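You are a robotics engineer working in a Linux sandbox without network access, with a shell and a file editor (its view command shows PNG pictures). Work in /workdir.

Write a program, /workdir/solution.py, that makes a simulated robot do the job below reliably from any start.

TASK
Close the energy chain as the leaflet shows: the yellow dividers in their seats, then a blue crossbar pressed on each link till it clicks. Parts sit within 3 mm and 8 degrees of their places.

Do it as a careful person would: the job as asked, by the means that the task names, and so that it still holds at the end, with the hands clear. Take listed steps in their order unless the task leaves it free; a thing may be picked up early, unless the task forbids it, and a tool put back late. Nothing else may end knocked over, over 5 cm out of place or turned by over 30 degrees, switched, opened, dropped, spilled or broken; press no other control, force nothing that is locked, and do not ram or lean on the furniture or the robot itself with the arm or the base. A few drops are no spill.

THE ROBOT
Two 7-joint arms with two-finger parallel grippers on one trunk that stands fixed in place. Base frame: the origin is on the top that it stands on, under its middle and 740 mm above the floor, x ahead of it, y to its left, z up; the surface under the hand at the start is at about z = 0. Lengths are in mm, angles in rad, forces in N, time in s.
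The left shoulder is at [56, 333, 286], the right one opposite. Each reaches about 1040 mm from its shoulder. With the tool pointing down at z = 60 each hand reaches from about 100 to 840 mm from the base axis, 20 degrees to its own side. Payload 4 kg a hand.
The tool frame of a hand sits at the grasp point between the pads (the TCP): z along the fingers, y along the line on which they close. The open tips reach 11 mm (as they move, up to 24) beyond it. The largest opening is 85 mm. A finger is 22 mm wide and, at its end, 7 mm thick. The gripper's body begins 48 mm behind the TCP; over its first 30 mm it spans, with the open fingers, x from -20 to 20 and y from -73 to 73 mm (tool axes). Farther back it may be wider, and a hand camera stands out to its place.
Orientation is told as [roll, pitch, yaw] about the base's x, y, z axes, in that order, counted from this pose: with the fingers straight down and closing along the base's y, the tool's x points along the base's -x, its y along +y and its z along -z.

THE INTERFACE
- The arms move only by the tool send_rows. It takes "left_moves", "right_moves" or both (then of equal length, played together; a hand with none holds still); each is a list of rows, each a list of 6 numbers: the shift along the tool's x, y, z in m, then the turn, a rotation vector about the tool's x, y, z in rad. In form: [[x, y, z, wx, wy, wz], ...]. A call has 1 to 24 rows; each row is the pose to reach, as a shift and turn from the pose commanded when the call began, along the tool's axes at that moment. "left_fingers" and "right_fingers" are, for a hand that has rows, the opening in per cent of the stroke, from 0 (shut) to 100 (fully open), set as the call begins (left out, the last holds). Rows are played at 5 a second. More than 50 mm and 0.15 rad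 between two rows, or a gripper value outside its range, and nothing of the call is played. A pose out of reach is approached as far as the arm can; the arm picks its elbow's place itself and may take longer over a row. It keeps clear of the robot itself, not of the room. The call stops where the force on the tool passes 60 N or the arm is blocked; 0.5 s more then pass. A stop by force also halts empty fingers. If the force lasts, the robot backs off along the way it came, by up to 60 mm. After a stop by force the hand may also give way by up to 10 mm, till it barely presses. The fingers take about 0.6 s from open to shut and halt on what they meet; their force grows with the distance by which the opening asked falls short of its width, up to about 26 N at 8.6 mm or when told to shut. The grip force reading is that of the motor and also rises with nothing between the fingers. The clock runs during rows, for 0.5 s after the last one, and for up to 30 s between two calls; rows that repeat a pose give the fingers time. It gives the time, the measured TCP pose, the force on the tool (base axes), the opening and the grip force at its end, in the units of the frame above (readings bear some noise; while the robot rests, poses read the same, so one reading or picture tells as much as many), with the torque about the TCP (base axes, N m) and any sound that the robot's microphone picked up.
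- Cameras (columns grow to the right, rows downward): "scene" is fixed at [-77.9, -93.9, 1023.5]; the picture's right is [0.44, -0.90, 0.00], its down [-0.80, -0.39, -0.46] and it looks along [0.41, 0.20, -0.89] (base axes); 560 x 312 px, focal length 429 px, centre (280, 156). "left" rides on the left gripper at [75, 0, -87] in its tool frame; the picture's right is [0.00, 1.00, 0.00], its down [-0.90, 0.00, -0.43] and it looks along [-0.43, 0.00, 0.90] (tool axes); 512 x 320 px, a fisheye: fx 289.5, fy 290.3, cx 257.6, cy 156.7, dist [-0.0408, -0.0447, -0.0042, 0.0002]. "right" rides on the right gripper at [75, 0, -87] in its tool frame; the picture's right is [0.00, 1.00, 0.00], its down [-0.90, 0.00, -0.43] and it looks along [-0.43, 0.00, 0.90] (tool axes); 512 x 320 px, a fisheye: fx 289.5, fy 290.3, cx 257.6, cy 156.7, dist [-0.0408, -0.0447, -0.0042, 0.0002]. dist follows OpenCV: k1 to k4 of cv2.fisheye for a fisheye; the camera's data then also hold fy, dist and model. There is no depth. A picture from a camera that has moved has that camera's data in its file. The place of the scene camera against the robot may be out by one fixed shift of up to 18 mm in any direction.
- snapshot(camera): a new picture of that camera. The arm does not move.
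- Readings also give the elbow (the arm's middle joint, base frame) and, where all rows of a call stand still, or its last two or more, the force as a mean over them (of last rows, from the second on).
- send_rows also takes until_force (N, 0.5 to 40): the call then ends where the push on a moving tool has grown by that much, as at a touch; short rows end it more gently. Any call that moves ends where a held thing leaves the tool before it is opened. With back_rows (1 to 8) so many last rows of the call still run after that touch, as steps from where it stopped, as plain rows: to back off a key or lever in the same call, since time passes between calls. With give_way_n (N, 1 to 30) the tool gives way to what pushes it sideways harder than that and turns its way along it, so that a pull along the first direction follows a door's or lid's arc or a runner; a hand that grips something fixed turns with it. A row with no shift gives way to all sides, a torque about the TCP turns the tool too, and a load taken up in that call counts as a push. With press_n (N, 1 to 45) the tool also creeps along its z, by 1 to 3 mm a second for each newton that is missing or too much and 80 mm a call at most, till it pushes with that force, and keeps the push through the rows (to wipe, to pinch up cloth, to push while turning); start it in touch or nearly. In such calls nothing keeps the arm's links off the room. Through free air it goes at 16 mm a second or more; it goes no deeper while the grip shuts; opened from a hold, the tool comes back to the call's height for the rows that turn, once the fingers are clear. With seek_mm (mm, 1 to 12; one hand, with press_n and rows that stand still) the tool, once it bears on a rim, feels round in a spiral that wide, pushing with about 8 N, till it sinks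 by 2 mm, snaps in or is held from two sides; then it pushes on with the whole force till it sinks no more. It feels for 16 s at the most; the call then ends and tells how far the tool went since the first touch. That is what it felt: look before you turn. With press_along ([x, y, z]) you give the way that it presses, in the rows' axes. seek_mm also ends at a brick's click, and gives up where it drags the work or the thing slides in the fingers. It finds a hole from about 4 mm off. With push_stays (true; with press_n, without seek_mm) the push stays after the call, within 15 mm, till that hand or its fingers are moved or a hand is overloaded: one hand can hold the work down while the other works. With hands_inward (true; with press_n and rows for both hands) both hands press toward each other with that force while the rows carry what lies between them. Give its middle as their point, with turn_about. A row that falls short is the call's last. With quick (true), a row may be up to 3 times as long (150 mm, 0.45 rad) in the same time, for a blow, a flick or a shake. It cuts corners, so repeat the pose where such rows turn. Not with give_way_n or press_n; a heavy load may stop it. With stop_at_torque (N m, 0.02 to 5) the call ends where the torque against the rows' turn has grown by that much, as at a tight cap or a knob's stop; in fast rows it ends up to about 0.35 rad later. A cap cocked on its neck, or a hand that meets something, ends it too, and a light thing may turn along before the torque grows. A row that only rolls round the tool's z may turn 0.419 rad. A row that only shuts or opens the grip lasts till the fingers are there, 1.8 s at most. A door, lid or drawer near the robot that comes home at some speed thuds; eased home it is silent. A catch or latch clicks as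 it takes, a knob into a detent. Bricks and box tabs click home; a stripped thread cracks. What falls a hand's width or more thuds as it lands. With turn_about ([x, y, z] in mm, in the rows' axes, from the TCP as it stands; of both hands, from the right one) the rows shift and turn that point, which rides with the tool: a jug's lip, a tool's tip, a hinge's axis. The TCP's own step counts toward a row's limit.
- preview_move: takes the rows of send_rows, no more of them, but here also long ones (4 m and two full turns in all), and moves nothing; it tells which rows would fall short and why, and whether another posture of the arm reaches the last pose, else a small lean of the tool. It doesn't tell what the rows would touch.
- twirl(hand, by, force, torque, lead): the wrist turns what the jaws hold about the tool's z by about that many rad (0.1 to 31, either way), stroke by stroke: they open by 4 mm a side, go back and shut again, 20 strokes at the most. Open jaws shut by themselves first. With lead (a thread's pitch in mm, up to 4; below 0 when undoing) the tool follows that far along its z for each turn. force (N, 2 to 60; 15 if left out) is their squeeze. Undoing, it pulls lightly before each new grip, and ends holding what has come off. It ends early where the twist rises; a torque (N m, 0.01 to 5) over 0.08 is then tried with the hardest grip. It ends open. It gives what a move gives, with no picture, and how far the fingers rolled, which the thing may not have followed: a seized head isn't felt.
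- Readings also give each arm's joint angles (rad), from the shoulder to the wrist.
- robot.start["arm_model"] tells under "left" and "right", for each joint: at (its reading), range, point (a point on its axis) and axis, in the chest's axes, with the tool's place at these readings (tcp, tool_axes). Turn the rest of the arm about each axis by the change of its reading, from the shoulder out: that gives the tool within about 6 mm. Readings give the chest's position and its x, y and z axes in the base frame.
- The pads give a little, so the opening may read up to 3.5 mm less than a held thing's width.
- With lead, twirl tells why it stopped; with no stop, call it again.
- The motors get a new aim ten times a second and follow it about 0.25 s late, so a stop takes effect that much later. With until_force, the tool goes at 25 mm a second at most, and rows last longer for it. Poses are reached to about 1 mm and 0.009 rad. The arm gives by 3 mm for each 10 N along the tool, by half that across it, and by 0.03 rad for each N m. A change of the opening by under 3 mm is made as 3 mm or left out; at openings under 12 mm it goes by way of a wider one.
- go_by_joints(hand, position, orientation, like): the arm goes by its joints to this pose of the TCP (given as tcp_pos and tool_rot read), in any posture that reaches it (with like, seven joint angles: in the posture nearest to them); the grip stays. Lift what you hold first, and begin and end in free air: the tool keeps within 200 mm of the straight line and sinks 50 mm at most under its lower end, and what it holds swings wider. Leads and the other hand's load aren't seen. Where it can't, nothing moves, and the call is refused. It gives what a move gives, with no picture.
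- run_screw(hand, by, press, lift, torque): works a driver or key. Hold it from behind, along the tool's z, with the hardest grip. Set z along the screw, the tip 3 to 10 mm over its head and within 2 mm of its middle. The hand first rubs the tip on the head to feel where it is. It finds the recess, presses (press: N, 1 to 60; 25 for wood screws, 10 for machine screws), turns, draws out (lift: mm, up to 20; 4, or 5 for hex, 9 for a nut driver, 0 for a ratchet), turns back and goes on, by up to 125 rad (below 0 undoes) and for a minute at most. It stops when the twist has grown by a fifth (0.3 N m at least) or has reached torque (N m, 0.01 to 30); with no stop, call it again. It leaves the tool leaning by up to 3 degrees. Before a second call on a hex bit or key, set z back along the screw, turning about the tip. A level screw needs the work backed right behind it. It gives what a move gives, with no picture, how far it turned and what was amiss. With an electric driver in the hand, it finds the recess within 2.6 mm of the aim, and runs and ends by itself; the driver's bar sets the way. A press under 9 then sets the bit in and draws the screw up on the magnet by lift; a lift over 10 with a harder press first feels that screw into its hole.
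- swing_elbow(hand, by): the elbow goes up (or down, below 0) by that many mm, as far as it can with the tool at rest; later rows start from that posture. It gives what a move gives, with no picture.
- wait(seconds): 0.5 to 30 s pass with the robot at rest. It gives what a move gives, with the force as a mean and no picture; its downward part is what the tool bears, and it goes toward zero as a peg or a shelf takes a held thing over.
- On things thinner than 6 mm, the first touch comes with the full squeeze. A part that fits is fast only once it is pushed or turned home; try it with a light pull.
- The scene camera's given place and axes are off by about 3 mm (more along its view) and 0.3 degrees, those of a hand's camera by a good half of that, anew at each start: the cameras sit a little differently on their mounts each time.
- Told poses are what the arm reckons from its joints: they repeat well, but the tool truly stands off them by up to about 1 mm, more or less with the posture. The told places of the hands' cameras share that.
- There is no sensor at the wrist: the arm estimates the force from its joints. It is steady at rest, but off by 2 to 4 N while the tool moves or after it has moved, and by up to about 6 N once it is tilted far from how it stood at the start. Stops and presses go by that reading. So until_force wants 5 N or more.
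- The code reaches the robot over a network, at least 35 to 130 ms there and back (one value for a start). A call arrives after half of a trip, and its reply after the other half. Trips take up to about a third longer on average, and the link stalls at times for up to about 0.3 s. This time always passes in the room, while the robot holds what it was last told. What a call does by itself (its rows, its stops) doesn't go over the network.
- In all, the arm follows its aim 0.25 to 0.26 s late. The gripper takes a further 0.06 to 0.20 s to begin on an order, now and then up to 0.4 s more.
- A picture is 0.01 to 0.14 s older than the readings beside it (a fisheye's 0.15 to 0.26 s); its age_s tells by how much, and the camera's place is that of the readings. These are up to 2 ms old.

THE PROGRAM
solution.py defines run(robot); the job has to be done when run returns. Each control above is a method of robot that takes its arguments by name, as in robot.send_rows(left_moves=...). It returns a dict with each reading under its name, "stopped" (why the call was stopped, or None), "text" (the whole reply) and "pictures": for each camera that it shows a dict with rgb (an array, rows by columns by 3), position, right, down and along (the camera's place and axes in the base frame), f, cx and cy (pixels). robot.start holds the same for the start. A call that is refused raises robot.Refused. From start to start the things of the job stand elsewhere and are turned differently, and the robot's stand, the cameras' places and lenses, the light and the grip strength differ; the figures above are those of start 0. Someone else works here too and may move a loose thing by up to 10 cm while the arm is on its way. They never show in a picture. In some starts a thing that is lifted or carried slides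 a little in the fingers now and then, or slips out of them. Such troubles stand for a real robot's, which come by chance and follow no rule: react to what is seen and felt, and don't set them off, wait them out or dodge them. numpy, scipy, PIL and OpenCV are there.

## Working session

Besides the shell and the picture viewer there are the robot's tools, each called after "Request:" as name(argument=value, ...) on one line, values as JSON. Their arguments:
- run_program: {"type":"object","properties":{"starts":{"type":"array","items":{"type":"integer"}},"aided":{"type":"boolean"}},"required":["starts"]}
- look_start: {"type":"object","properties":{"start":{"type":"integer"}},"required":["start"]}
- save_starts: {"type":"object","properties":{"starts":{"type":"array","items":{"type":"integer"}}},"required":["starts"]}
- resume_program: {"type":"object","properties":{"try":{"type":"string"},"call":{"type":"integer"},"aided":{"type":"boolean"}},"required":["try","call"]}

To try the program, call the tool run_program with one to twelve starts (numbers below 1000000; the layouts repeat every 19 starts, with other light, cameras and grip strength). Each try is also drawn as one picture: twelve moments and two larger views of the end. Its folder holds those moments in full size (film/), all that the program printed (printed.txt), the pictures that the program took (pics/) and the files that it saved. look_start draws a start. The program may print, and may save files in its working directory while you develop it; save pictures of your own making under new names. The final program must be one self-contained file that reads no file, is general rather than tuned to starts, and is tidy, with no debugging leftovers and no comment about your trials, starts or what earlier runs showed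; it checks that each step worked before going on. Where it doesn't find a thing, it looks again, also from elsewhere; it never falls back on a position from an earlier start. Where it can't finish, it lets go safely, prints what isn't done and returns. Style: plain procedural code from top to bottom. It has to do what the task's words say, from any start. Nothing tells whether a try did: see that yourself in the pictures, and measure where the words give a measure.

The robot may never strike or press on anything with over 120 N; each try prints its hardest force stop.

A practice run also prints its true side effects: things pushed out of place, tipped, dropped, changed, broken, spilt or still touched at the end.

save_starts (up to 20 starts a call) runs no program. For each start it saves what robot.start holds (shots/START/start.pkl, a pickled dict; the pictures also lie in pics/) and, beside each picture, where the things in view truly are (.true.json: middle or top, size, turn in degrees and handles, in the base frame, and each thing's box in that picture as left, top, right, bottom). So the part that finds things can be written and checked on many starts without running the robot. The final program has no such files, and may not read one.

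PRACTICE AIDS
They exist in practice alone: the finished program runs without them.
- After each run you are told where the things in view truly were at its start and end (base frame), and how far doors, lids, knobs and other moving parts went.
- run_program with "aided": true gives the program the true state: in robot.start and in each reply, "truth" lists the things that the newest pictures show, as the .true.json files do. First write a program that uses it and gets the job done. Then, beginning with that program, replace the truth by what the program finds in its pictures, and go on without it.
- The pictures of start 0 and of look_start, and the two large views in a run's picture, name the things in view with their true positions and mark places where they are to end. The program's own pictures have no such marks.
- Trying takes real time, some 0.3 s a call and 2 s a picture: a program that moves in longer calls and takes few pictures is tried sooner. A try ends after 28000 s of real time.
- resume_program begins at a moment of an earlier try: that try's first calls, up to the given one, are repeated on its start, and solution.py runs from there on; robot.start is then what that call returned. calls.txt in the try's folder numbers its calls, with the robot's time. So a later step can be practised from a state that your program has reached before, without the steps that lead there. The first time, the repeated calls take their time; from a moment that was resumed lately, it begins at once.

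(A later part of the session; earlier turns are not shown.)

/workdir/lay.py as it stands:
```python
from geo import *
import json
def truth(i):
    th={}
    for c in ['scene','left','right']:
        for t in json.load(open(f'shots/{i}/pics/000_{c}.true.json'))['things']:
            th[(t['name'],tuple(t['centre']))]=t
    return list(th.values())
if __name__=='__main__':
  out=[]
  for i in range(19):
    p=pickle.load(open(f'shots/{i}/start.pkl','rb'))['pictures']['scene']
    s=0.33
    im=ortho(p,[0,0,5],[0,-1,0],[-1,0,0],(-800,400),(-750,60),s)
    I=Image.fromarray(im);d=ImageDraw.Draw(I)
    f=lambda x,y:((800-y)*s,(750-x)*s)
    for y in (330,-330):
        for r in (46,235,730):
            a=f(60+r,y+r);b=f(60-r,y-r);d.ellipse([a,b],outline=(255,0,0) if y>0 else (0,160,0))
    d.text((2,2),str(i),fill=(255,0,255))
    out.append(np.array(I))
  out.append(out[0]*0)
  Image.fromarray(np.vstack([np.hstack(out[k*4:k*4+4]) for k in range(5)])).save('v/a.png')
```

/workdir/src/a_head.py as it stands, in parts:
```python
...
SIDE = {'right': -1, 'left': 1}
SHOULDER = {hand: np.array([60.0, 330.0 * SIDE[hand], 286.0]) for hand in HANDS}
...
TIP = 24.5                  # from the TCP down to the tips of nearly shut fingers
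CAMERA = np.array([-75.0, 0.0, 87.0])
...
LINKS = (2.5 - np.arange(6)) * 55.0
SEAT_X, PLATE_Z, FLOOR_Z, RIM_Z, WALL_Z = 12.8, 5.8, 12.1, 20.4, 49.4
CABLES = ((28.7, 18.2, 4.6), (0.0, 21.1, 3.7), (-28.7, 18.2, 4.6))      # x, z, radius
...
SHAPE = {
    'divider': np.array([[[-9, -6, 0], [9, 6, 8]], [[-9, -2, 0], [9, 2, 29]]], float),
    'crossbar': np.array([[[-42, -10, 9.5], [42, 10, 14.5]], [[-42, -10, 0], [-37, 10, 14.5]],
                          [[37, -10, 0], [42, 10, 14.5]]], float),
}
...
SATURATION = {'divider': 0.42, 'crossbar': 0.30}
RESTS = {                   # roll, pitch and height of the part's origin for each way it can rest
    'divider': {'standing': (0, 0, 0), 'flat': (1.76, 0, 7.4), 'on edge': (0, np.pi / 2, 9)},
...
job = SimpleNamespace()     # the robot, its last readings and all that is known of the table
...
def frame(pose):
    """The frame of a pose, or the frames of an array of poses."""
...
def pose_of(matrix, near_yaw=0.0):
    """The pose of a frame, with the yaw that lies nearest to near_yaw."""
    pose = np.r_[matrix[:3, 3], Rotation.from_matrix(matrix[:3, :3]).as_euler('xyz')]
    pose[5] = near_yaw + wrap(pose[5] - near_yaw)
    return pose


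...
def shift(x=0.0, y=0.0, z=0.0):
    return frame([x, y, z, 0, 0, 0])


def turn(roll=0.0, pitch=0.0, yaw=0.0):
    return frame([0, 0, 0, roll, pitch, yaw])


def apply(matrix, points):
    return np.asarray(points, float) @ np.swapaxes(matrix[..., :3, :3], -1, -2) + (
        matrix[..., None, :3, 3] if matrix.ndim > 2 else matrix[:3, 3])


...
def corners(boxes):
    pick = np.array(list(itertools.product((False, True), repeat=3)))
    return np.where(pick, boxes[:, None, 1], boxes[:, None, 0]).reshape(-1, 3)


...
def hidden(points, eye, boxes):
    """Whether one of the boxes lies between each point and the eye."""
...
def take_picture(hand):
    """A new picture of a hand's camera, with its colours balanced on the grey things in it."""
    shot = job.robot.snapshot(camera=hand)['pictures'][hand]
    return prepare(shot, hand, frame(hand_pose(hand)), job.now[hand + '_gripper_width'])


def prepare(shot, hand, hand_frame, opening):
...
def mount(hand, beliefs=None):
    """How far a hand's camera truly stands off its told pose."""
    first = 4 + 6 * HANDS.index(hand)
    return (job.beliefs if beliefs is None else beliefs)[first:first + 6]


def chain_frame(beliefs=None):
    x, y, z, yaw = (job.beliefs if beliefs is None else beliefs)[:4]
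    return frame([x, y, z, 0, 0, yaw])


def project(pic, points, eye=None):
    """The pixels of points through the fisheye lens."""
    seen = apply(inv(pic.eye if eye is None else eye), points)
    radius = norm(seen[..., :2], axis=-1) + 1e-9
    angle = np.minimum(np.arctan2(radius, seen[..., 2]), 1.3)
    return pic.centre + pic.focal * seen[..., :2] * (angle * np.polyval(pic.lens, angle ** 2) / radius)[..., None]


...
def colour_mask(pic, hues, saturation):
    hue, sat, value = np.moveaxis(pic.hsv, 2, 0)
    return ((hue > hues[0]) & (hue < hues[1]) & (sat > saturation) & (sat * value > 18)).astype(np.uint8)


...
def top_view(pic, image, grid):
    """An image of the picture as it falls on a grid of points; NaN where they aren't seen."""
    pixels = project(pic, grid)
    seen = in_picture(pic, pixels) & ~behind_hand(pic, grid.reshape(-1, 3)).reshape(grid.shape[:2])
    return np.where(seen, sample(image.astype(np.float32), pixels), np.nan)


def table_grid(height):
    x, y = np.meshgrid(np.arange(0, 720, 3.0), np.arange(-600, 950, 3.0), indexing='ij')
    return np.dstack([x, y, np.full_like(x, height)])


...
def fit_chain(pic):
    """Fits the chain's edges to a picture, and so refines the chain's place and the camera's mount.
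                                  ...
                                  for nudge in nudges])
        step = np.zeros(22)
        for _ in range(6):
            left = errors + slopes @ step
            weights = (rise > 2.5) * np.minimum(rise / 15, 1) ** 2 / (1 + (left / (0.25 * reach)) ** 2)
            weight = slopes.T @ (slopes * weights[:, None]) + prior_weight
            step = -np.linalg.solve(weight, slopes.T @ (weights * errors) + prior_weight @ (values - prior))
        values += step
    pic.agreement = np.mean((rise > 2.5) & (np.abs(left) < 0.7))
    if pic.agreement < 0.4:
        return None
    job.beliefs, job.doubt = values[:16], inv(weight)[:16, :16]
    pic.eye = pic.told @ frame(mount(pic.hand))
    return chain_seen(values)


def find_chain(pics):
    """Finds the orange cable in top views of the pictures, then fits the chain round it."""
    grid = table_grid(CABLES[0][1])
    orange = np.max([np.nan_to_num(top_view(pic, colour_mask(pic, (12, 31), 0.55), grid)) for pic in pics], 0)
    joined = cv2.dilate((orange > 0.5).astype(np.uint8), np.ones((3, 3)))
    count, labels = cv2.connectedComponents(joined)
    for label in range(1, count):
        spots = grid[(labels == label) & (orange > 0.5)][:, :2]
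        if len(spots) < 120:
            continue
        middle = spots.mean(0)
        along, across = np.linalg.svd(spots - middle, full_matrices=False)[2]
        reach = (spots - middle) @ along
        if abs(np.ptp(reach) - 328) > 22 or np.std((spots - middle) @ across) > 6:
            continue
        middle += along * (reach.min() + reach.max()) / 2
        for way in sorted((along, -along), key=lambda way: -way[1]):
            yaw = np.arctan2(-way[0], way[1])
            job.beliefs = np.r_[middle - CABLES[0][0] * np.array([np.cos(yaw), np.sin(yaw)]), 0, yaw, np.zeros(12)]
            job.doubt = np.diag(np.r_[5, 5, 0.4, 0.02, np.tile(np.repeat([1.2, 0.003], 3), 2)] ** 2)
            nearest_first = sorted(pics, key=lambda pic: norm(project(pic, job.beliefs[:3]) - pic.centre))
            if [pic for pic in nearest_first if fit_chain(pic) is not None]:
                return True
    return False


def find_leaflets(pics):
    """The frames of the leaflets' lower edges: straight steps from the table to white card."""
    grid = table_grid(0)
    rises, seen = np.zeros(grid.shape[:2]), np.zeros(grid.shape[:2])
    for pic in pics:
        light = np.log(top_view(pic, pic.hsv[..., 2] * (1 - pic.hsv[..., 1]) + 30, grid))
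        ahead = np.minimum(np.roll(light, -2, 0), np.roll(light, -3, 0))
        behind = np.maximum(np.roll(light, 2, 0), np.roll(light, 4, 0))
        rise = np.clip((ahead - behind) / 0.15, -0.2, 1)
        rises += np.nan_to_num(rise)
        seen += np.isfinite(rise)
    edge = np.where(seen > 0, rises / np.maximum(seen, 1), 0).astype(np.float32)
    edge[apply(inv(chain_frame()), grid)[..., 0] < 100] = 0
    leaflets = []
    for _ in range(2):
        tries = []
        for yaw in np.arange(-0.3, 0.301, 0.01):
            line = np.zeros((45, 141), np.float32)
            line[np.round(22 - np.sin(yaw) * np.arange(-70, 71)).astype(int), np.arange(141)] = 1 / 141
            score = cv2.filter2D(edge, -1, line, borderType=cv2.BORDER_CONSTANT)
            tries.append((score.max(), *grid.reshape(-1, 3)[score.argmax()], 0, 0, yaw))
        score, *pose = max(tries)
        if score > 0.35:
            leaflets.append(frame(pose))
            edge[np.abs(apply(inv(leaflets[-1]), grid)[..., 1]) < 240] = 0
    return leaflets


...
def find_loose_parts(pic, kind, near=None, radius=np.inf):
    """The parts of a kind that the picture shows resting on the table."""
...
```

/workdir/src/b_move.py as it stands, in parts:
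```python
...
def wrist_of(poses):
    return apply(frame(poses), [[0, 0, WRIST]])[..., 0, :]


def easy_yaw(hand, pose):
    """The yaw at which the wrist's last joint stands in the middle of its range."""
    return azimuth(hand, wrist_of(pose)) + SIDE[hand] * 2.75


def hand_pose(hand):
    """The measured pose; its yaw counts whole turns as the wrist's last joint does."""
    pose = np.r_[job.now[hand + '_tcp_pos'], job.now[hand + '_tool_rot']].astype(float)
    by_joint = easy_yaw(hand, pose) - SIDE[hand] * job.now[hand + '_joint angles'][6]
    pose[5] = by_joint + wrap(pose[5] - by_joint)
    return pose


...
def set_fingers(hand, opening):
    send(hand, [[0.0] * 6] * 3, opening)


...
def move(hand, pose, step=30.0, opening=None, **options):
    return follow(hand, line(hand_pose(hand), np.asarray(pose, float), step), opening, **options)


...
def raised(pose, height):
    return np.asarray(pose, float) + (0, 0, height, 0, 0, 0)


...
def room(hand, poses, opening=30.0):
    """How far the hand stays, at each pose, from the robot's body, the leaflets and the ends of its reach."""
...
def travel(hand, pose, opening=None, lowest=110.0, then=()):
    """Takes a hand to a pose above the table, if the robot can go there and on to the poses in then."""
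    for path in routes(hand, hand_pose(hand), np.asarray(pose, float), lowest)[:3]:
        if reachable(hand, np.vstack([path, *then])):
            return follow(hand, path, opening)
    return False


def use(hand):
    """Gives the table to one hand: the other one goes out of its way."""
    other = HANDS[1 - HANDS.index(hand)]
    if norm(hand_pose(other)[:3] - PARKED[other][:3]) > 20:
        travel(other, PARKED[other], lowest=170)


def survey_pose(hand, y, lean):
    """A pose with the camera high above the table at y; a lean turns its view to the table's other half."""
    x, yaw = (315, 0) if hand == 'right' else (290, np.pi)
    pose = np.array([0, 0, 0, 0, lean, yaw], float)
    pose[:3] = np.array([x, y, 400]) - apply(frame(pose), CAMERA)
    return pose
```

```bash
cd /workdir && cat > show6.py <<'EOF'
import pickle,sys
from PIL import Image
import numpy as np
shots=pickle.load(open(sys.argv[1],'rb'))
ims=[s[0]['rgb'] for s in shots]
while len(ims)%3: ims.append(ims[0]*0)
Image.fromarray(np.vstack([np.hstack(ims[k:k+3]) for k in range(0,len(ims),3)])).save('v/a.png')
EOF
python3 show6.py runs/006_start0/shots.pkl; python3 t_vis.py 2 4 5 7 8 11 13 2>/dev/null | grep -v "^   divider\|^   crossbar" | grep -v FALSE
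```

```text
START 2 False [0. 0. 0. 0. 0. 0. 0. 0. 0. 0. 0. 0. 0. 0. 0. 0.] [-1, -1, -1, -1, -1, -1]
 leaflets [array([ 5.31e+02, -3.69e+02, -1.00e-02]), array([4.95e+02, 2.13e+02, 1.00e-01])] [([591.0, 219.0, 133.0], -85.0)]
  hits divider [2 3 3 2 3 4]
  hits crossbar [2 4 3 3 3 3]
 times 0.08101580200000003 1.390538731 2.1447223289999995 1.5704999110000006
START 4 False [0. 0. 0. 0. 0. 0. 0. 0. 0. 0. 0. 0. 0. 0. 0. 0.] [-1, -1, -1, -1, -1, -1]
 leaflets [array([ 5.34e+02, -2.73e+02,  2.00e-02]), array([ 5.31e+02,  3.54e+02, -1.00e-02])] []
  hits divider [2 5 4 5 1 4]
  hits crossbar [1 5 1 4 1 5]
 times 0.07545236700000046 1.4599427929999997 2.3592200849999996 1.6489071890000009
START 5 True [ 2.59194e+02  1.06073e+02 -2.87000e-01  1.00000e-03  5.89000e-01
  7.56000e-01  4.58000e+00 -2.00000e-03 -1.00000e-03  2.00000e-03
  2.57000e-01  1.70100e+00  6.50000e-01 -3.00000e-03 -0.00000e+00
  2.00000e-03] [np.float64(0.91), np.float64(0.84), np.float64(0.93), np.float64(0.77), np.float64(0.79), np.float64(0.71)]
 leaflets [array([4.86e+02, 1.05e+02, 2.00e-02]), array([ 4.98e+02,  8.10e+02, -1.00e-02])] [([579.0, 105.0, 133.0], -90.0)]
  hits divider [3 2 3 3 4 3]
  hits crossbar [4 3 5 5 3 4]
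 times 0.07586222800000009 1.6332372079999988 2.130883251 1.5986526520000002
START 7 False [0. 0. 0. 0. 0. 0. 0. 0. 0. 0. 0. 0. 0. 0. 0. 0.] [-1, -1, -1, -1, -1, -1]
 leaflets [array([ 5.37e+02, -1.65e+02,  2.00e-02]), array([ 5.37e+02,  4.56e+02, -1.00e-02])] []
  hits divider [1 4 2 6 3 3]
  hits crossbar [2 1 1 3 4 4]
 times 0.0657623799999989 1.3789533610000007 2.072991675000001 1.195022679000001
START 8 True [ 2.10506e+02  1.54652e+02 -1.70000e-02 -1.00000e-03  7.63000e-01
 -5.12000e-01  6.27000e-01 -0.00000e+00  2.00000e-03  0.00000e+00
  5.05000e-01 -6.10000e-02 -1.84000e-01 -1.00000e-03  1.00000e-03
 -1.00000e-03] [np.float64(0.87), np.float64(0.86), -1, np.float64(0.91), np.float64(0.9), np.float64(0.98)]
 leaflets [array([4.35e+02, 1.56e+02, 1.00e-02]), array([ 4.35e+02, -4.59e+02,  3.00e-02])] [([528.0, 155.0, 133.0], -89.0)]
  hits divider [6 5 5 6 4 3]
  hits crossbar [3 3 4 6 4 4]
 times 0.05605943300000149 1.6010018499999994 2.0697419229999987 1.8571571080000027
START 11 True [ 3.10454e+02  2.53794e+02 -3.71000e-01  0.00000e+00 -5.55000e-01
  2.60000e-02 -2.98500e+00 -3.00000e-03  1.00000e-03  3.00000e-03
 -2.89000e-01  9.74000e-01  5.33000e-01 -0.00000e+00  1.00000e-03
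  0.00000e+00] [np.float64(0.92), np.float64(0.93), np.float64(0.9), np.float64(0.89), np.float64(0.89), np.float64(0.91)]
 leaflets [array([ 5.34e+02, -3.66e+02,  2.00e-02]), array([ 5.34e+02,  2.55e+02, -1.00e-02])] []
  hits divider [3 2 4 4 2 4]
  hits crossbar [3 4 3 4 3 3]
 times 0.054985921000000104 1.5875880010000003 2.125088412 1.4184802510000019
START 13 True [ 2.09813e+02  1.03523e+02 -3.28000e-01  1.00000e-03  3.45000e-01
 -2.18000e-01 -2.15600e+00  1.00000e-03  2.00000e-03  2.00000e-03
  2.50000e-01  1.15000e-01 -6.61000e-01 -0.00000e+00  1.00000e-03
  0.00000e+00] [np.float64(0.92), np.float64(0.78), -1, np.float64(0.88), np.float64(0.92), np.float64(0.98)]
 leaflets [array([4.35e+02, 1.05e+02, 2.00e-02]), array([ 4.47e+02,  8.07e+02, -3.00e-02])] [([529.0, 105.0, 133.0], -90.0)]
  hits divider [5 2 3 3 3 3]
  hits crossbar [5 3 5 4 4 4]
 times 0.06461331900000289 1.5351285489999995 1.9378257309999967 1.7618026850000064
```

View /workdir/v/a.png

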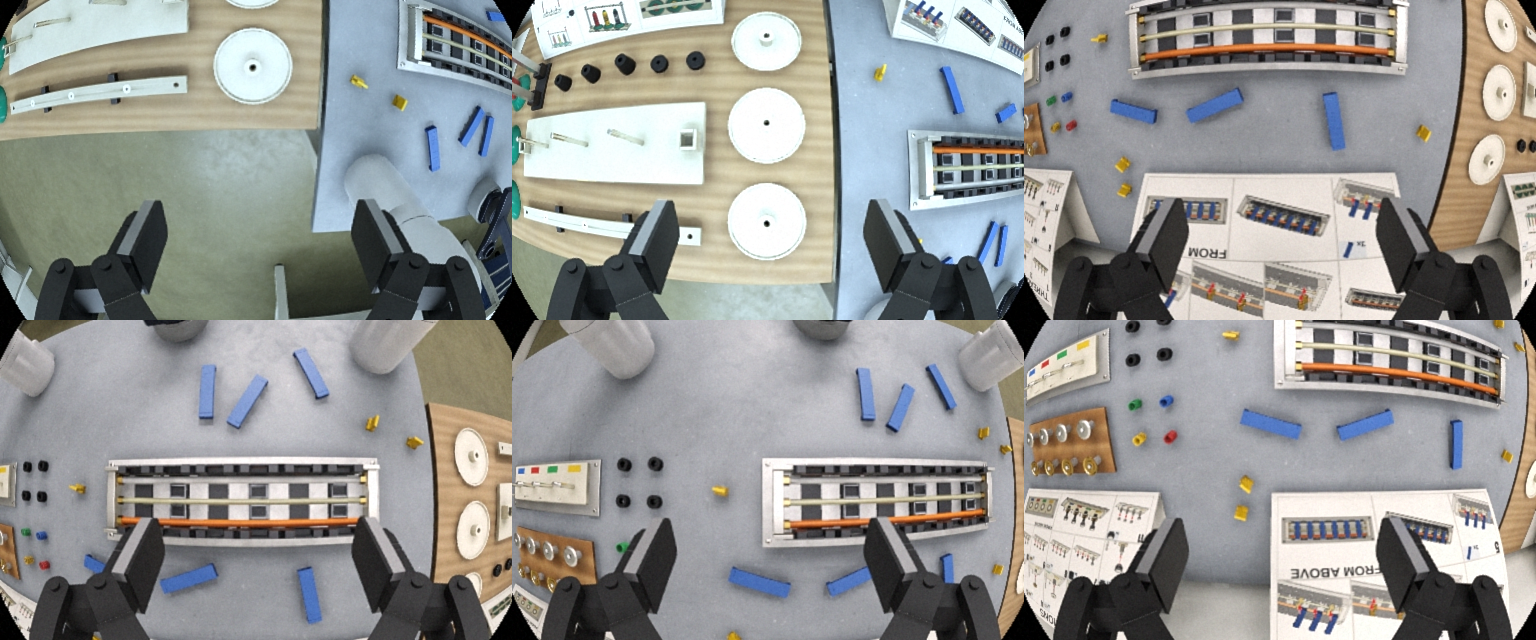

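```bash
cd /workdir && cat > t2.py <<'EOF'
import pickle,sys,time
exec(open('src/a_head.py').read()); exec(open('src/b_move.py').read())
from PIL import Image
out=[]
for s in (2,4,7):
    shots=pickle.load(open(f'runs/006_start{s}/shots.pkl','rb'))
    job.beliefs=np.zeros(16)
    pics=[prepare(*t_) for t_ in shots]
    grid = table_grid(CABLES[0][1])
    row=[]
    for p in pics:
        rgb=cv2.cvtColor(p.hsv,cv2.COLOR_HSV2RGB)
        im=np.dstack([np.nan_to_num(top_view(p,rgb[...,c],grid)) for c in range(3)])
        m=np.nan_to_num(top_view(p, colour_mask(p, (12, 31), 0.55), grid))>0.5
        im[m]=(255,0,255)
        row.append(im.clip(0,255).astype(np.uint8)[::-1,::-1])
    out.append(np.vstack(row[:4]))
Image.fromarray(np.hstack(out)).save('v/a.png')
EOF
python3 t2.py
```

```text
(no output)
```

View /workdir/v/a.png

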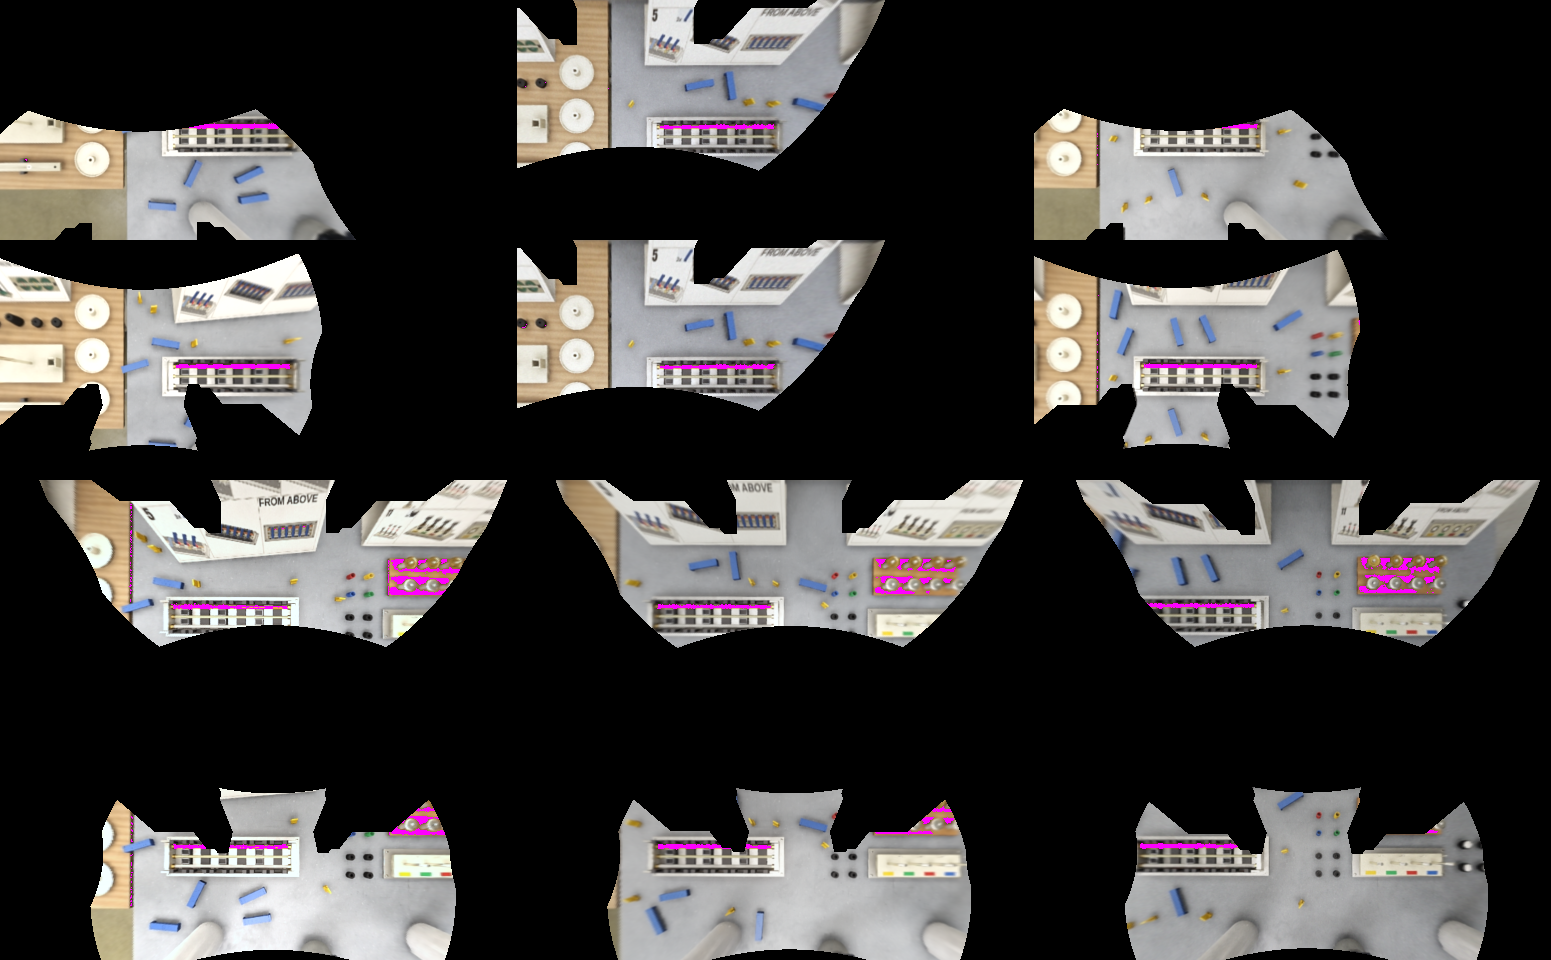

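```bash
cd /workdir && cat > t2.py <<'EOF'
import pickle,sys,time
exec(open('src/a_head.py').read()); exec(open('src/b_move.py').read())
for s in (0,2,4,5,7,8,11,13):
    shots=pickle.load(open(f'runs/006_start{s}/shots.pkl','rb'))
    job.beliefs=np.zeros(16)
    pics=[prepare(*t_) for t_ in shots]
    grid = table_grid(CABLES[0][1])
    orange = np.max([np.nan_to_num(top_view(pic, colour_mask(pic, (12, 31), 0.55), grid)) for pic in pics], 0)
    joined = cv2.dilate((orange > 0.5).astype(np.uint8), np.ones((3, 3)))
    count, labels = cv2.connectedComponents(joined)
    for label in range(1, count):
        spots = grid[(labels == label) & (orange > 0.5)][:, :2]
        if len(spots) < 120: continue
        middle = spots.mean(0)
        along, across = np.linalg.svd(spots - middle, full_matrices=False)[2]
        reach = (spots - middle) @ along
        print(s,len(spots),np.round(middle),np.round(np.ptp(reach)),np.std((spots - middle) @ across).round(1))
EOF
python3 t2.py
```

```text
0 606 [339. 117.] 345.0 4.8
0 1012 [ 430. -470.] 244.0 30.7
2 626 [339. 257.] 354.0 4.7
2 1443 [ 426. -337.] 259.0 32.3
4 574 [339. 351.] 351.0 4.4
4 466 [ 402. -209.] 176.0 19.1
4 442 [ 461. -278.] 210.0 11.4
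5 639 [289. 122.] 348.0 5.2
5 1351 [ 379. -477.] 239.0 30.1
7 565 [341. 453.] 351.0 4.4
7 1021 [ 433. -158.] 259.0 28.4
8 431 [239. 164.] 336.0 3.5
8 257 [ 324. -416.] 153.0 5.7
11 644 [340. 253.] 348.0 5.1
11 358 [ 400. -289.] 164.0 18.2
13 454 [239. 116.] 336.0 3.8
13 573 [ 314. -458.] 243.0 16.5
```

```bash
cd /workdir && cat > t3.py <<'EOF'
import pickle,sys,time
exec(open('src/a_head.py').read()); exec(open('src/b_move.py').read())
from PIL import Image
shots=pickle.load(open(f'runs/006_start0/shots.pkl','rb'))
job.beliefs=np.zeros(16); job.leaflets=[]
p=prepare(*shots[2])
rel=inv(p.hand_frame)@p.told
print(np.round(rel,3))
def cover(stations):
    grid=table_grid(10); n=np.zeros(grid.shape[:2]); best=np.full(grid.shape[:2],9999.)
    for hand,x,y,yaw,lean in stations:
        pose=np.array([0,0,0,0,lean,yaw],float); pose[:3]=np.array([x,y,400])-apply(frame(pose),CAMERA)
        p.hand_frame=frame(pose); p.eye=p.hand_frame@rel
        w=wrist_of(pose)
        print(hand,np.round(pose,2),'radius',norm((w-SHOULDER[hand])[:2]).round(),norm(w-SHOULDER[hand]).round(),'spin',round(pose[5]-easy_yaw(hand,pose),2),room(hand,pose,85).round())
        v=np.isfinite(top_view(p,p.grey,grid))
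        v=cv2.erode(v.astype(np.uint8),np.ones((15,15)),borderValue=1)>0
        n+=v; best=np.where(v,np.minimum(best,norm(grid-p.eye[:3,3],axis=-1)),best)
    im=np.dstack([n*60,(best<480)*n*60,(best<540)*n*60]).clip(0,255).astype(np.uint8)
    cv2.rectangle(im,(100,10),(460,205),(0,255,0))
    return im[::-1,::-1]
h=np.pi/2
a=cover([('left',290,520,np.pi,0),('left',290,520,np.pi,.55),('right',315,130,0,0),('right',315,130,0,.55),('right',315,-90,0,0),('right',315,-90,0,.55)])
b=cover([('left',320,640,h,.44),('left',320,460,h,.44),('right',320,280,-h,.44),('right',320,100,-h,.44),('right',320,-80,-h,.44)])
c=cover([('left',320,600,h,.44),('left',320,400,h,.44),('right',320,300,-h,.44),('right',320,100,-h,.44),('right',320,-100,-h,.44)])
Image.fromarray(np.hstack([a,b,c])).save('v/a.png')
EOF
python3 t3.py
```

```text
[[-1.0000e-03  9.0300e-01  4.3000e-01 -7.5475e+01]
 [ 1.0000e+00  1.0000e-03  1.0000e-03  2.1600e-01]
 [ 1.0000e-03  4.3000e-01 -9.0300e-01  8.6651e+01]
 [ 0.0000e+00  0.0000e+00  0.0000e+00  1.0000e+00]]
left [215.   520.   313.     0.     0.     3.14] radius 245.0 416.0 spin -0.49 [114.]
left [271.53 520.   286.63   0.     0.55   3.14] radius 196.0 329.0 spin -0.92 [81.]
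right [390. 130. 313.   0.   0.   0.] radius 566.0 659.0 spin 1.8 [63.]
right [333.47 130.   286.63   0.     0.55   0.  ] radius 633.0 686.0 spin 1.94 [36.]
right [390. -90. 313.   0.   0.   0.] radius 408.0 529.0 spin 2.12 [47.]
right [333.47 -90.   286.63   0.     0.55   0.  ] radius 497.0 563.0 spin 2.25 [39.]
left [3.2000e+02 6.7080e+02 2.8934e+02 0.0000e+00 4.4000e-01 1.5700e+00] radius 539.0 609.0 spin -2.25 [39.]
left [3.2000e+02 4.9080e+02 2.8934e+02 0.0000e+00 4.4000e-01 1.5700e+00] radius 391.0 483.0 spin -2.02 [53.]
right [320.   249.2  289.34   0.     0.44  -1.57] radius 517.0 590.0 spin 0.13 [128.]
right [320.    69.2  289.34   0.     0.44  -1.57] radius 373.0 468.0 spin 0.38 [151.]
right [ 320.   -110.8   289.34    0.      0.44   -1.57] radius 274.0 394.0 spin 0.86 [123.]
left [3.2000e+02 6.3080e+02 2.8934e+02 0.0000e+00 4.4000e-01 1.5700e+00] radius 505.0 579.0 spin -2.21 [41.]
left [320.   430.8  289.34   0.     0.44   1.57] radius 349.0 449.0 spin -1.91 [59.]
right [320.   269.2  289.34   0.     0.44  -1.57] radius 535.0 605.0 spin 0.12 [117.]
right [320.    69.2  289.34   0.     0.44  -1.57] radius 373.0 468.0 spin 0.38 [151.]
right [ 320.   -130.8   289.34    0.      0.44   -1.57] radius 269.0 390.0 spin 0.93 [118.]
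```

View /workdir/v/a.png

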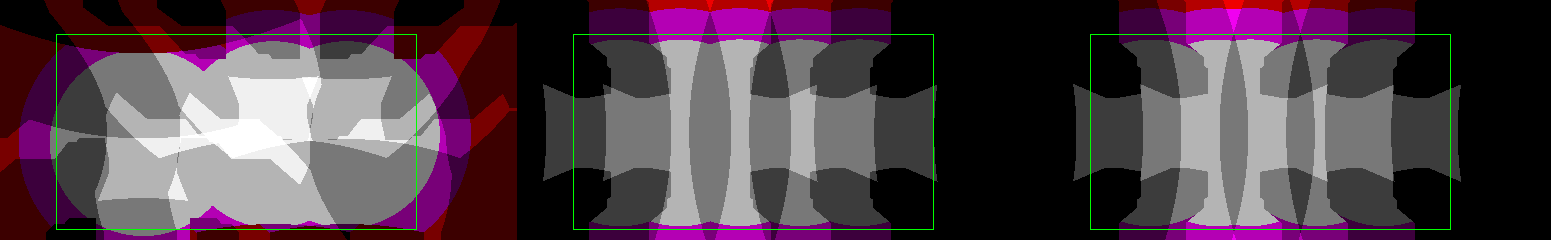

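```bash
cd /workdir && python3 - <<'EOF'
s=open('src/a_head.py').read()
old=s[s.index("        if abs(np.ptp(reach) - 328) > 22"):s.index("def find_leaflets")]
new='''        if abs(np.ptp(reach) - 340) > 35 or np.std((spots - middle) @ across) > 7:
            continue
        middle += along * (reach.min() + reach.max()) / 2
        along *= np.sign(along[1])
        for way, offset in itertools.product((along, -along), (0, -7, 7, -14, 14)):
            yaw = np.arctan2(-way[0], way[1])
            job.beliefs = np.r_[apply(frame([*middle, 0, 0, 0, yaw]), (-CABLES[0][0], offset, 0)), yaw, np.zeros(12)]
            job.doubt = np.diag(np.r_[5, 5, 0.4, 0.02, np.tile(np.repeat([1.2, 0.003], 3), 2)] ** 2)
            nearest, *others = sorted(pics, key=lambda pic: norm(project(pic, job.beliefs[:3]) - pic.centre))
            if fit_chain(nearest) is not None:
                for pic in others:
                    fit_chain(pic)
                return True
    return False


'''
s=s.replace(old,new).replace("    for _ in range(2):\n        tries","    for _ in range(3):\n        tries").replace("pic.agreement < 0.4","pic.agreement < 0.55")
open('src/a_head.py','w').write(s)
EOF
cat > t2.py <<'EOF'
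import pickle,sys,time
exec(open('src/a_head.py').read()); exec(open('src/b_move.py').read())
np.set_printoptions(suppress=True,precision=2,linewidth=160)
for s in (0,2,4,5,7,8,11,13):
    shots=pickle.load(open(f'runs/006_start{s}/shots.pkl','rb'))
    job.beliefs=np.zeros(16)
    pics=[prepare(*t_) for t_ in shots]
    ok=find_chain(pics); B=job.beliefs.copy()
    print(s,ok,B[:4],[round(float(getattr(p,'agreement',-1)),2) for p in pics],[pose_of(l)[[0,1,5]] for l in find_leaflets(pics)])
    p=min(pics,key=lambda pic: norm(project(pic, job.beliefs[:3]) - pic.centre))
    o=[]
    for off in (3,5,7,9,12,16,22,27):
        job.beliefs=np.r_[B[:4]+[1,off,0,0],np.zeros(12)]
        job.doubt = np.diag(np.r_[5, 5, 0.4, 0.02, np.tile(np.repeat([1.2, 0.003], 3), 2)] ** 2)
        r=fit_chain(p); o.append((off,round(float(p.agreement),2),None if r is None else round(float(job.beliefs[1]-B[1]),1)))
    print('   ',o)
EOF
python3 t2.py
```

```text
0 True [309.59 105.26  -0.12   0.  ] [-1.0, 0.9, 0.87, 0.88, 0.84, 0.92] [array([534.  , 105.  ,   0.02]), array([546.  , 807.  ,  -0.03]), array([ 537.  , -510.  ,    0.03])]
    [(3, 0.88, 0.2), (5, 0.88, 0.4), (7, 0.88, 0.6), (9, 0.87, 0.8), (12, 0.4, None), (16, 0.43, None), (22, 0.44, None), (27, 0.44, None)]
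2 True [308.46 255.12  -0.03  -0.  ] [0.91, 0.83, 0.89, 0.94, 0.85, 0.9] [array([ 531., -366.,    0.]), array([495.  , 210.  ,   0.08]), array([540.  , 774.  ,  -0.06])]
    [(3, 0.94, -1.5), (5, 0.94, -1.4), (7, 0.94, -1.2), (9, 0.94, -1.0), (12, 0.38, None), (16, 0.38, None), (22, 0.38, None), (27, 0.45, None)]
4 True [308.5  354.33  -0.14  -0.  ] [0.91, 0.9, 0.88, 0.91, 0.81, 0.92] [array([ 534.  , -273.  ,    0.02]), array([531., 354.,   0.])]
    [(3, 0.91, -0.7), (5, 0.91, -0.6), (7, 0.91, -0.5), (9, 0.9, -0.3), (12, 0.39, None), (16, 0.39, None), (22, 0.39, None), (27, 0.47, None)]
5 True [259.19 106.07  -0.29   0.  ] [0.91, 0.84, 0.93, 0.77, 0.79, 0.71] [array([486., 105.,   0.]), array([498.  , 810.  ,  -0.03]), array([ 486.  , -507.  ,    0.03])]
    [(3, 0.77, -0.0), (5, 0.77, 0.2), (7, 0.76, 0.4), (9, 0.77, 0.6), (12, 0.22, None), (16, 0.21, None), (22, 0.22, None), (27, 0.22, None)]
7 True [310.83 453.23  -0.37  -0.  ] [0.91, 0.84, 0.91, 0.82, 0.91, 0.85] [array([ 537.  , -168.  ,    0.02]), array([537.  , 456.  ,  -0.01])]
    [(3, 0.84, -1.3), (5, 0.84, -1.1), (7, 0.84, -0.9), (9, 0.35, None), (12, 0.36, None), (16, 0.36, None), (22, 0.37, None), (27, 0.38, None)]
8 True [210.51 154.65  -0.02  -0.  ] [0.87, 0.86, -1.0, 0.91, 0.9, 0.98] [array([435.  , 156.  ,   0.01]), array([ 435.  , -459.  ,    0.03]), array([450.  , 858.  ,  -0.03])]
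    [(3, 0.91, -0.8), (5, 0.91, -0.6), (7, 0.91, -0.4), (9, 0.23, None), (12, 0.38, None), (16, 0.38, None), (22, 0.38, None), (27, 0.41, None)]
11 True [310.45 253.79  -0.37   0.  ] [0.92, 0.93, 0.9, 0.89, 0.89, 0.91] [array([ 534.  , -366.  ,    0.02]), array([534., 255.,   0.]), array([540.  , 729.  ,  -0.08])]
    [(3, 0.88, 1.1), (5, 0.88, 1.3), (7, 0.88, 1.5), (9, 0.25, None), (12, 0.39, None), (16, 0.39, None), (22, 0.39, None), (27, 0.43, None)]
13 True [209.81 103.52  -0.33   0.  ] [0.92, 0.78, -1.0, 0.88, 0.92, 0.98] [array([435.  , 105.  ,   0.02]), array([447.  , 807.  ,  -0.03]), array([ 435.  , -513.  ,    0.03])]
    [(3, 0.88, -0.8), (5, 0.88, -0.6), (7, 0.88, -0.4), (9, 0.29, None), (12, 0.39, None), (16, 0.39, None), (22, 0.39, None), (27, 0.38, None)]
```

```bash
cd /workdir && python3 - <<'EOF'
s=open('src/a_head.py').read()
s=s.replace("edge = np.where(seen > 0, rises / np.maximum(seen, 1), 0).astype(np.float32)","edge = np.where(seen > 0, rises / np.maximum(seen, 1) - 0.35, 0).astype(np.float32)")
s=s.replace("if score > 0.35:","if score > 0.12:")
s=s.replace('''RESTS = {''','''GRIP_Z = {'divider': 17.0, 'crossbar': 7.0}                 # the fingertips above the part's underside
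THICKNESS = {'divider': 4.0, 'crossbar': 20.0}              # between the fingers
RESTS = {''')
s=s.replace("SEAT_X, PLATE_Z, FLOOR_Z, RIM_Z, WALL_Z = 12.8, 5.8, 12.1, 20.4, 49.4","SEAT_X, PLATE_Z, FLOOR_Z, RIM_Z, BAR_Z, WALL_Z = 12.8, 5.8, 12.1, 20.4, 35.5, 49.4")
open('src/a_head.py','w').write(s)
s=open('src/b_move.py').read()
s=s[:s.index("def survey_pose")].rstrip()+"\n"
open('src/b_move.py','w').write(s)
EOF
cat > src/c_job.py <<'EOF'


# ---------------------------------------------------------------- knowing the table

def view_pose(point, height, yaw, lean=0.44):
    """The pose in which the camera stands at a height over a point; the usual lean makes it look down."""
    pose = np.array([0, 0, 0, 0, lean, yaw], float)
    pose[:3] = np.array([point[0], point[1], height]) - apply(frame(pose), CAMERA)
    return pose


def on_table(part, pic):
    """Whether a find is a part on the table, rather than a print on a leaflet or a piece of the chain."""
    spot, eye = apply(part.frame, corners(SHAPE[part.kind]).mean(0)), pic.eye[:3, 3]
    covers = [(chain_frame(), [[(-50, -190, -20), (50, 190, 35)]])]
    covers += [(leaflet @ turn(pitch=0.54), [[(0, -215, -20), (600, 215, 310)]]) for leaflet in job.leaflets]
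    for cover, box in covers:
        if hidden(apply(inv(cover), spot[None]), apply(inv(cover), eye), box)[0]:
            return False
    return norm(spot[:2]) > 52 and spot[0] > 0 and part.misfit < 0.9 and part.overlap > 0.45


def note_parts(pic):
    """Adds what a picture shows to the list of loose parts; of two views of a part the better one stays."""
    for kind in SHAPE:
        for part in find_loose_parts(pic, kind):
            if on_table(part, pic):
                part.doubt = part.distance / 300 + part.misfit - 2 * part.overlap + (not part.whole)
                part.views, part.failures = 1, 0
                same = [old for old in job.parts if old.kind == kind and norm((old.frame - part.frame)[:2, 3]) < 16]
                best = min(same + [part], key=lambda find: find.doubt)
                best.views = sum(old.views for old in same) + 1
                job.parts = [old for old in job.parts if not any(old is find for find in same)] + [best]


def survey():
    """Looks over the whole table from above."""
    pics = []
    for hand, stations in (('left', (380, 550, 720)), ('right', (-230, -70, 90, 250))):
        use(hand)
        for y in stations:
            if travel(hand, view_pose((320, y), 400, SIDE[hand] * np.pi / 2), 85, lowest=280):
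                pics.append(take_picture(hand))
    return pics


def look_at_chain(hand):
    """Looks at the chain from several sides, which also tells how the hand's camera is mounted."""
    for turned, height in ((0, 200), (1.5, 170), (-1.5, 170)):
        poses = [view_pose(apply(chain_frame(), (0, y, 0)), height, 0, 0.3) for y in (0, 70, -70, 140, -140)]
        for pose in poses:
            yaw = easy_yaw(hand, pose) + turned
            pose = view_pose(apply(frame(pose), CAMERA), height, yaw, 0.3)
            if room(hand, pose, 85)[0] > 5 and travel(hand, pose, 85, lowest=90):
                fit_chain(take_picture(hand))
                break


def grip_frame(kind, lean):
    """The hand's frame in the frame of the part that it holds."""
    return shift(z=GRIP_Z[kind] + 6 * abs(np.sin(lean))) @ turn(pitch=lean) @ shift(z=TIP)


def pose_for(hand, hand_frame):
    return pose_of(hand_frame, easy_yaw(hand, pose_of(hand_frame)))
EOF
cat > src/dbg.py <<'EOF'


# ---- development wrapper
import pickle as _pickle, time as _time
np.set_printoptions(suppress=True, precision=2, linewidth=200)
_log = open('log.txt', 'w', buffering=1)
def log(*a):
    print(*[round(float(x), 2) if isinstance(x, (float, np.floating)) else x for x in a], file=_log)
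_shots = []
_prepare = prepare
def prepare(shot, hand, hand_frame, opening):
    _pickle.dump(((shot, hand, hand_frame, opening), {k: v for k, v in vars(job).items() if k not in ('robot', 'now')}), open('shot%03d.pkl' % len(_shots), 'wb'))
    log('   [shot %d]' % len(_shots), hand, 'call', _Spy.calls)
    _shots.append(0)
    return _prepare(shot, hand, hand_frame, opening)
class _Spy:
    calls = 0
    def __init__(self, robot):
        self._r, self.start, self.Refused = robot, robot.start, robot.Refused
    def __getattr__(self, name):
        def call(**k):
            r = getattr(self._r, name)(**k)
            _Spy.calls += 1
            h = 'left' if 'left_moves' in k or k.get('hand') == 'left' else 'right'
            if name == 'preview_move':
                if 'fall short' in r['text']:
                    log('   preview', h, r['text'][:400])
            elif name != 'snapshot':
                t = r['text']
                snd = [l for l in t.split('\n') if 'sound' in l.lower() or 'click' in l.lower() or 'thud' in l.lower()]
                log('   #%d %s %s t=%.1f n=%d' % (_Spy.calls, name[:4], h[0], r['t'], len(k.get(h + '_moves', []))), {a: b for a, b in k.items() if 'moves' not in a} or '',
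                    np.array(r[h + '_tcp_pos']), np.round(r[h + '_tool_rot'], 3).tolist(), 'F', np.array(r[h + '_wrist_force']), 'w', r[h + '_gripper_width'], r[h + '_grip_force'], r['stopped'] or '', snd or '')
                _Spy.last = t
            return r
        return call
_run = run
def run(robot):
    _run(_Spy(robot))
EOF
cat > src/t_first.py <<'EOF'

def begin(robot):
    job.robot, job.now = robot, robot.start
    job.beliefs, job.leaflets, job.parts = np.zeros(16), [], []
    job.beliefs[0] = 300
    pics = survey()
    log(find_chain(pics), job.beliefs)
    job.leaflets = find_leaflets(pics)
    log([pose_of(l) for l in job.leaflets])
    look_at_chain('right')
    log(job.beliefs, np.sqrt(np.diag(job.doubt)))
    for pic in pics:
        pic.eye = pic.told @ frame(mount(pic.hand))
        note_parts(pic)
    for p in job.parts:
        log(p.kind, p.rest, pose_of(p.frame), p.misfit, p.overlap, p.doubt, p.views)


def grab(hand, part, opening):
    kind = part.kind
    for _ in range(3):
        poses = [pose_for(hand, part.frame @ turn(yaw=f) @ grip_frame(kind, 0)) for f in (0, np.pi)]
        pose = min(poses, key=lambda p: abs(p[5] - easy_yaw(hand, p)))
        over = raised(pose, 45)
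        d = over - hand_pose(hand)
        if norm(d[:3]) < 3 and abs(d[5]) < 0.1:
            break
        if norm(d[:3]) > 20:
            travel(hand, over, opening)
        else:
            move(hand, over)
        pic = take_picture(hand)
        part = min(find_loose_parts(pic, kind, part.frame[:3, 3], 60), key=lambda p: p.misfit)
        log('seen', part.rest, pose_of(part.frame), part.misfit, part.overlap)
    log('want', pose)
    move(hand, pose, 12, until_force=8)
    set_fingers(hand, 0)
    held = inv(frame(hand_pose(hand))) @ part.frame
    move(hand, raised(hand_pose(hand), 40))
    take_picture(hand)
    return held


def put(hand, kind, held, seat, gap):
    poses = [pose_for(hand, chain_frame() @ seat @ turn(yaw=f) @ inv(held)) for f in (0, np.pi)]
    f = int(np.argmin([abs(p[5] - easy_yaw(hand, p)) for p in poses]))
    seat = seat @ turn(yaw=f * np.pi)
    travel(hand, raised(poses[f], gap + 25))
    move(hand, raised(poses[f], gap), 10)
    pic = take_picture(hand)
    seen = fit_chain(pic)
    log('chain', pose_of(seen), pic.agreement)
    pose = pose_for(hand, seen @ seat @ inv(held))
    log('want', pose)
    move(hand, raised(pose, gap - 4), 10)
    take_picture(hand)
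    move(hand, raised(pose, -3), 3, until_force=8)
    take_picture(hand)
    move(hand, raised(pose, -9), 3, until_force=20)
    log(_Spy.last)
    take_picture(hand)
    set_fingers(hand, THICKNESS[kind] + 10)
    move(hand, raised(hand_pose(hand), 45))
    take_picture(hand)


def run(robot):
    begin(robot)
    hand = 'right'
    for kind, seat, gap, opening in (('divider', frame([SEAT_X, LINKS[0], FLOOR_Z, 0, 0, np.pi / 2]), 17, 22),
                                     ('divider', frame([-SEAT_X, LINKS[0], FLOOR_Z, 0, 0, np.pi / 2]), 17, 22),
                                     ('crossbar', frame([0, LINKS[0], BAR_Z, 0, 0, 0]), 22, 36)):
        part = min([p for p in job.parts if p.kind == kind], key=lambda p: norm(p.frame[:2, 3] - (350, 50)))
        job.parts = [p for p in job.parts if p is not part]
        held = grab(hand, part, opening)
        log('held', pose_of(held))
        put(hand, kind, held, seat, gap)
EOF
cat src/a_head.py src/b_move.py src/c_job.py src/t_first.py src/dbg.py > solution.py; python3 -c "import ast;ast.parse(open('solution.py').read())"
```

```text
(no output)
```

Request:
run_program(starts=[0])

```text
start 0: the program crashed; ended at 76 s after 66 calls; force stops 0; side effects: chain divider5 is still touched; picture: runs/007_start0/film.png
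truly, at the start (base frame, mm): chain divider middle [458.0, 351.0, 15.0], turned -22.0 degrees; chain divider middle [294.0, -155.0, 15.0], turned -103.0 degrees; chain divider middle [198.0, 303.0, 15.0], turned 158.0 degrees; chain divider middle [564.0, -154.0, 15.0], turned 70.0 degrees; chain divider middle [224.0, 376.0, 15.0], turned -116.0 degrees; chain divider middle [512.0, -143.0, 15.0], turned -134.0 degrees; crossbar middle [119.0, 212.0, 8.0], turned -68.0 degrees; crossbar middle [445.0, 204.0, 8.0], turned -78.0 degrees; crossbar middle [420.0, 32.0, 8.0], turned -159.0 degrees; crossbar middle [149.0, 58.0, 8.0], turned -90.0 degrees; crossbar middle [167.0, 117.0, 8.0], turned 60.0 degrees; crossbar middle [421.0, -104.0, 8.0], turned -17.0 degrees; cone dish middle [375.0, 526.0, 11.0], turned -90.0 degrees; energy chain leaflet middle [629.0, 105.0, 133.0], turned -90.0 degrees; cone dish middle [510.0, 526.0, 11.0], turned -90.0 degrees; tension spring middle [380.0, -255.0, 12.0], turned -90.0 degrees
truly, at the end (base frame, mm): chain divider middle [458.0, 351.0, 15.0], turned -22.0 degrees; chain divider middle [323.0, 243.0, 28.0], turned -90.0 degrees; chain divider middle [198.0, 303.0, 15.0], turned 158.0 degrees; chain divider middle [564.0, -154.0, 15.0], turned 70.0 degrees; chain divider middle [224.0, 376.0, 15.0], turned -116.0 degrees; chain divider middle [296.0, 243.0, 43.0], turned -90.0 degrees; crossbar middle [119.0, 212.0, 8.0], turned -68.0 degrees; crossbar middle [445.0, 204.0, 8.0], turned -78.0 degrees; crossbar middle [420.0, 32.0, 8.0], turned -159.0 degrees; crossbar middle [149.0, 58.0, 8.0], turned -90.0 degrees; crossbar middle [167.0, 117.0, 8.0], turned 60.0 degrees; crossbar middle [421.0, -104.0, 8.0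], turned -17.0 degrees; cone dish middle [240.0, 526.0, 11.0], turned -90.0 degrees; cone dish middle [375.0, 526.0, 11.0], turned -90.0 degrees; thread guide bar middle [220.0, 818.0, 18.0], turned -90.0 degrees; bar rest middle [220.0, 818.0, 7.0], turned -90.0 degrees
solution.py:750: UserWarning: Gimbal lock detected. Setting third angle to zero since it is not possible to uniquely determine all angles.
  begin(robot)
Traceback (most recent call last):
  File "solution.py", line 797, in run
    _run(_Spy(robot))
    ~~~~^^^^^^^^^^^^^
  File "solution.py", line 759, in run
    put(hand, kind, held, seat, gap)
    ~~~^^^^^^^^^^^^^^^^^^^^^^^^^^^^^
  File "solution.py", line 734, in put
    log('chain', pose_of(seen), pic.agreement)
                 ~~~~~~~^^^^^^
  File "solution.py", line 65, in pose_of
    pose = np.r_[matrix[:3, 3], Rotation.from_matrix(matrix[:3, :3]).as_euler('xyz')]
                 ~~~~~~^^^^^^^
TypeError: 'NoneType' object is not subscriptable
```

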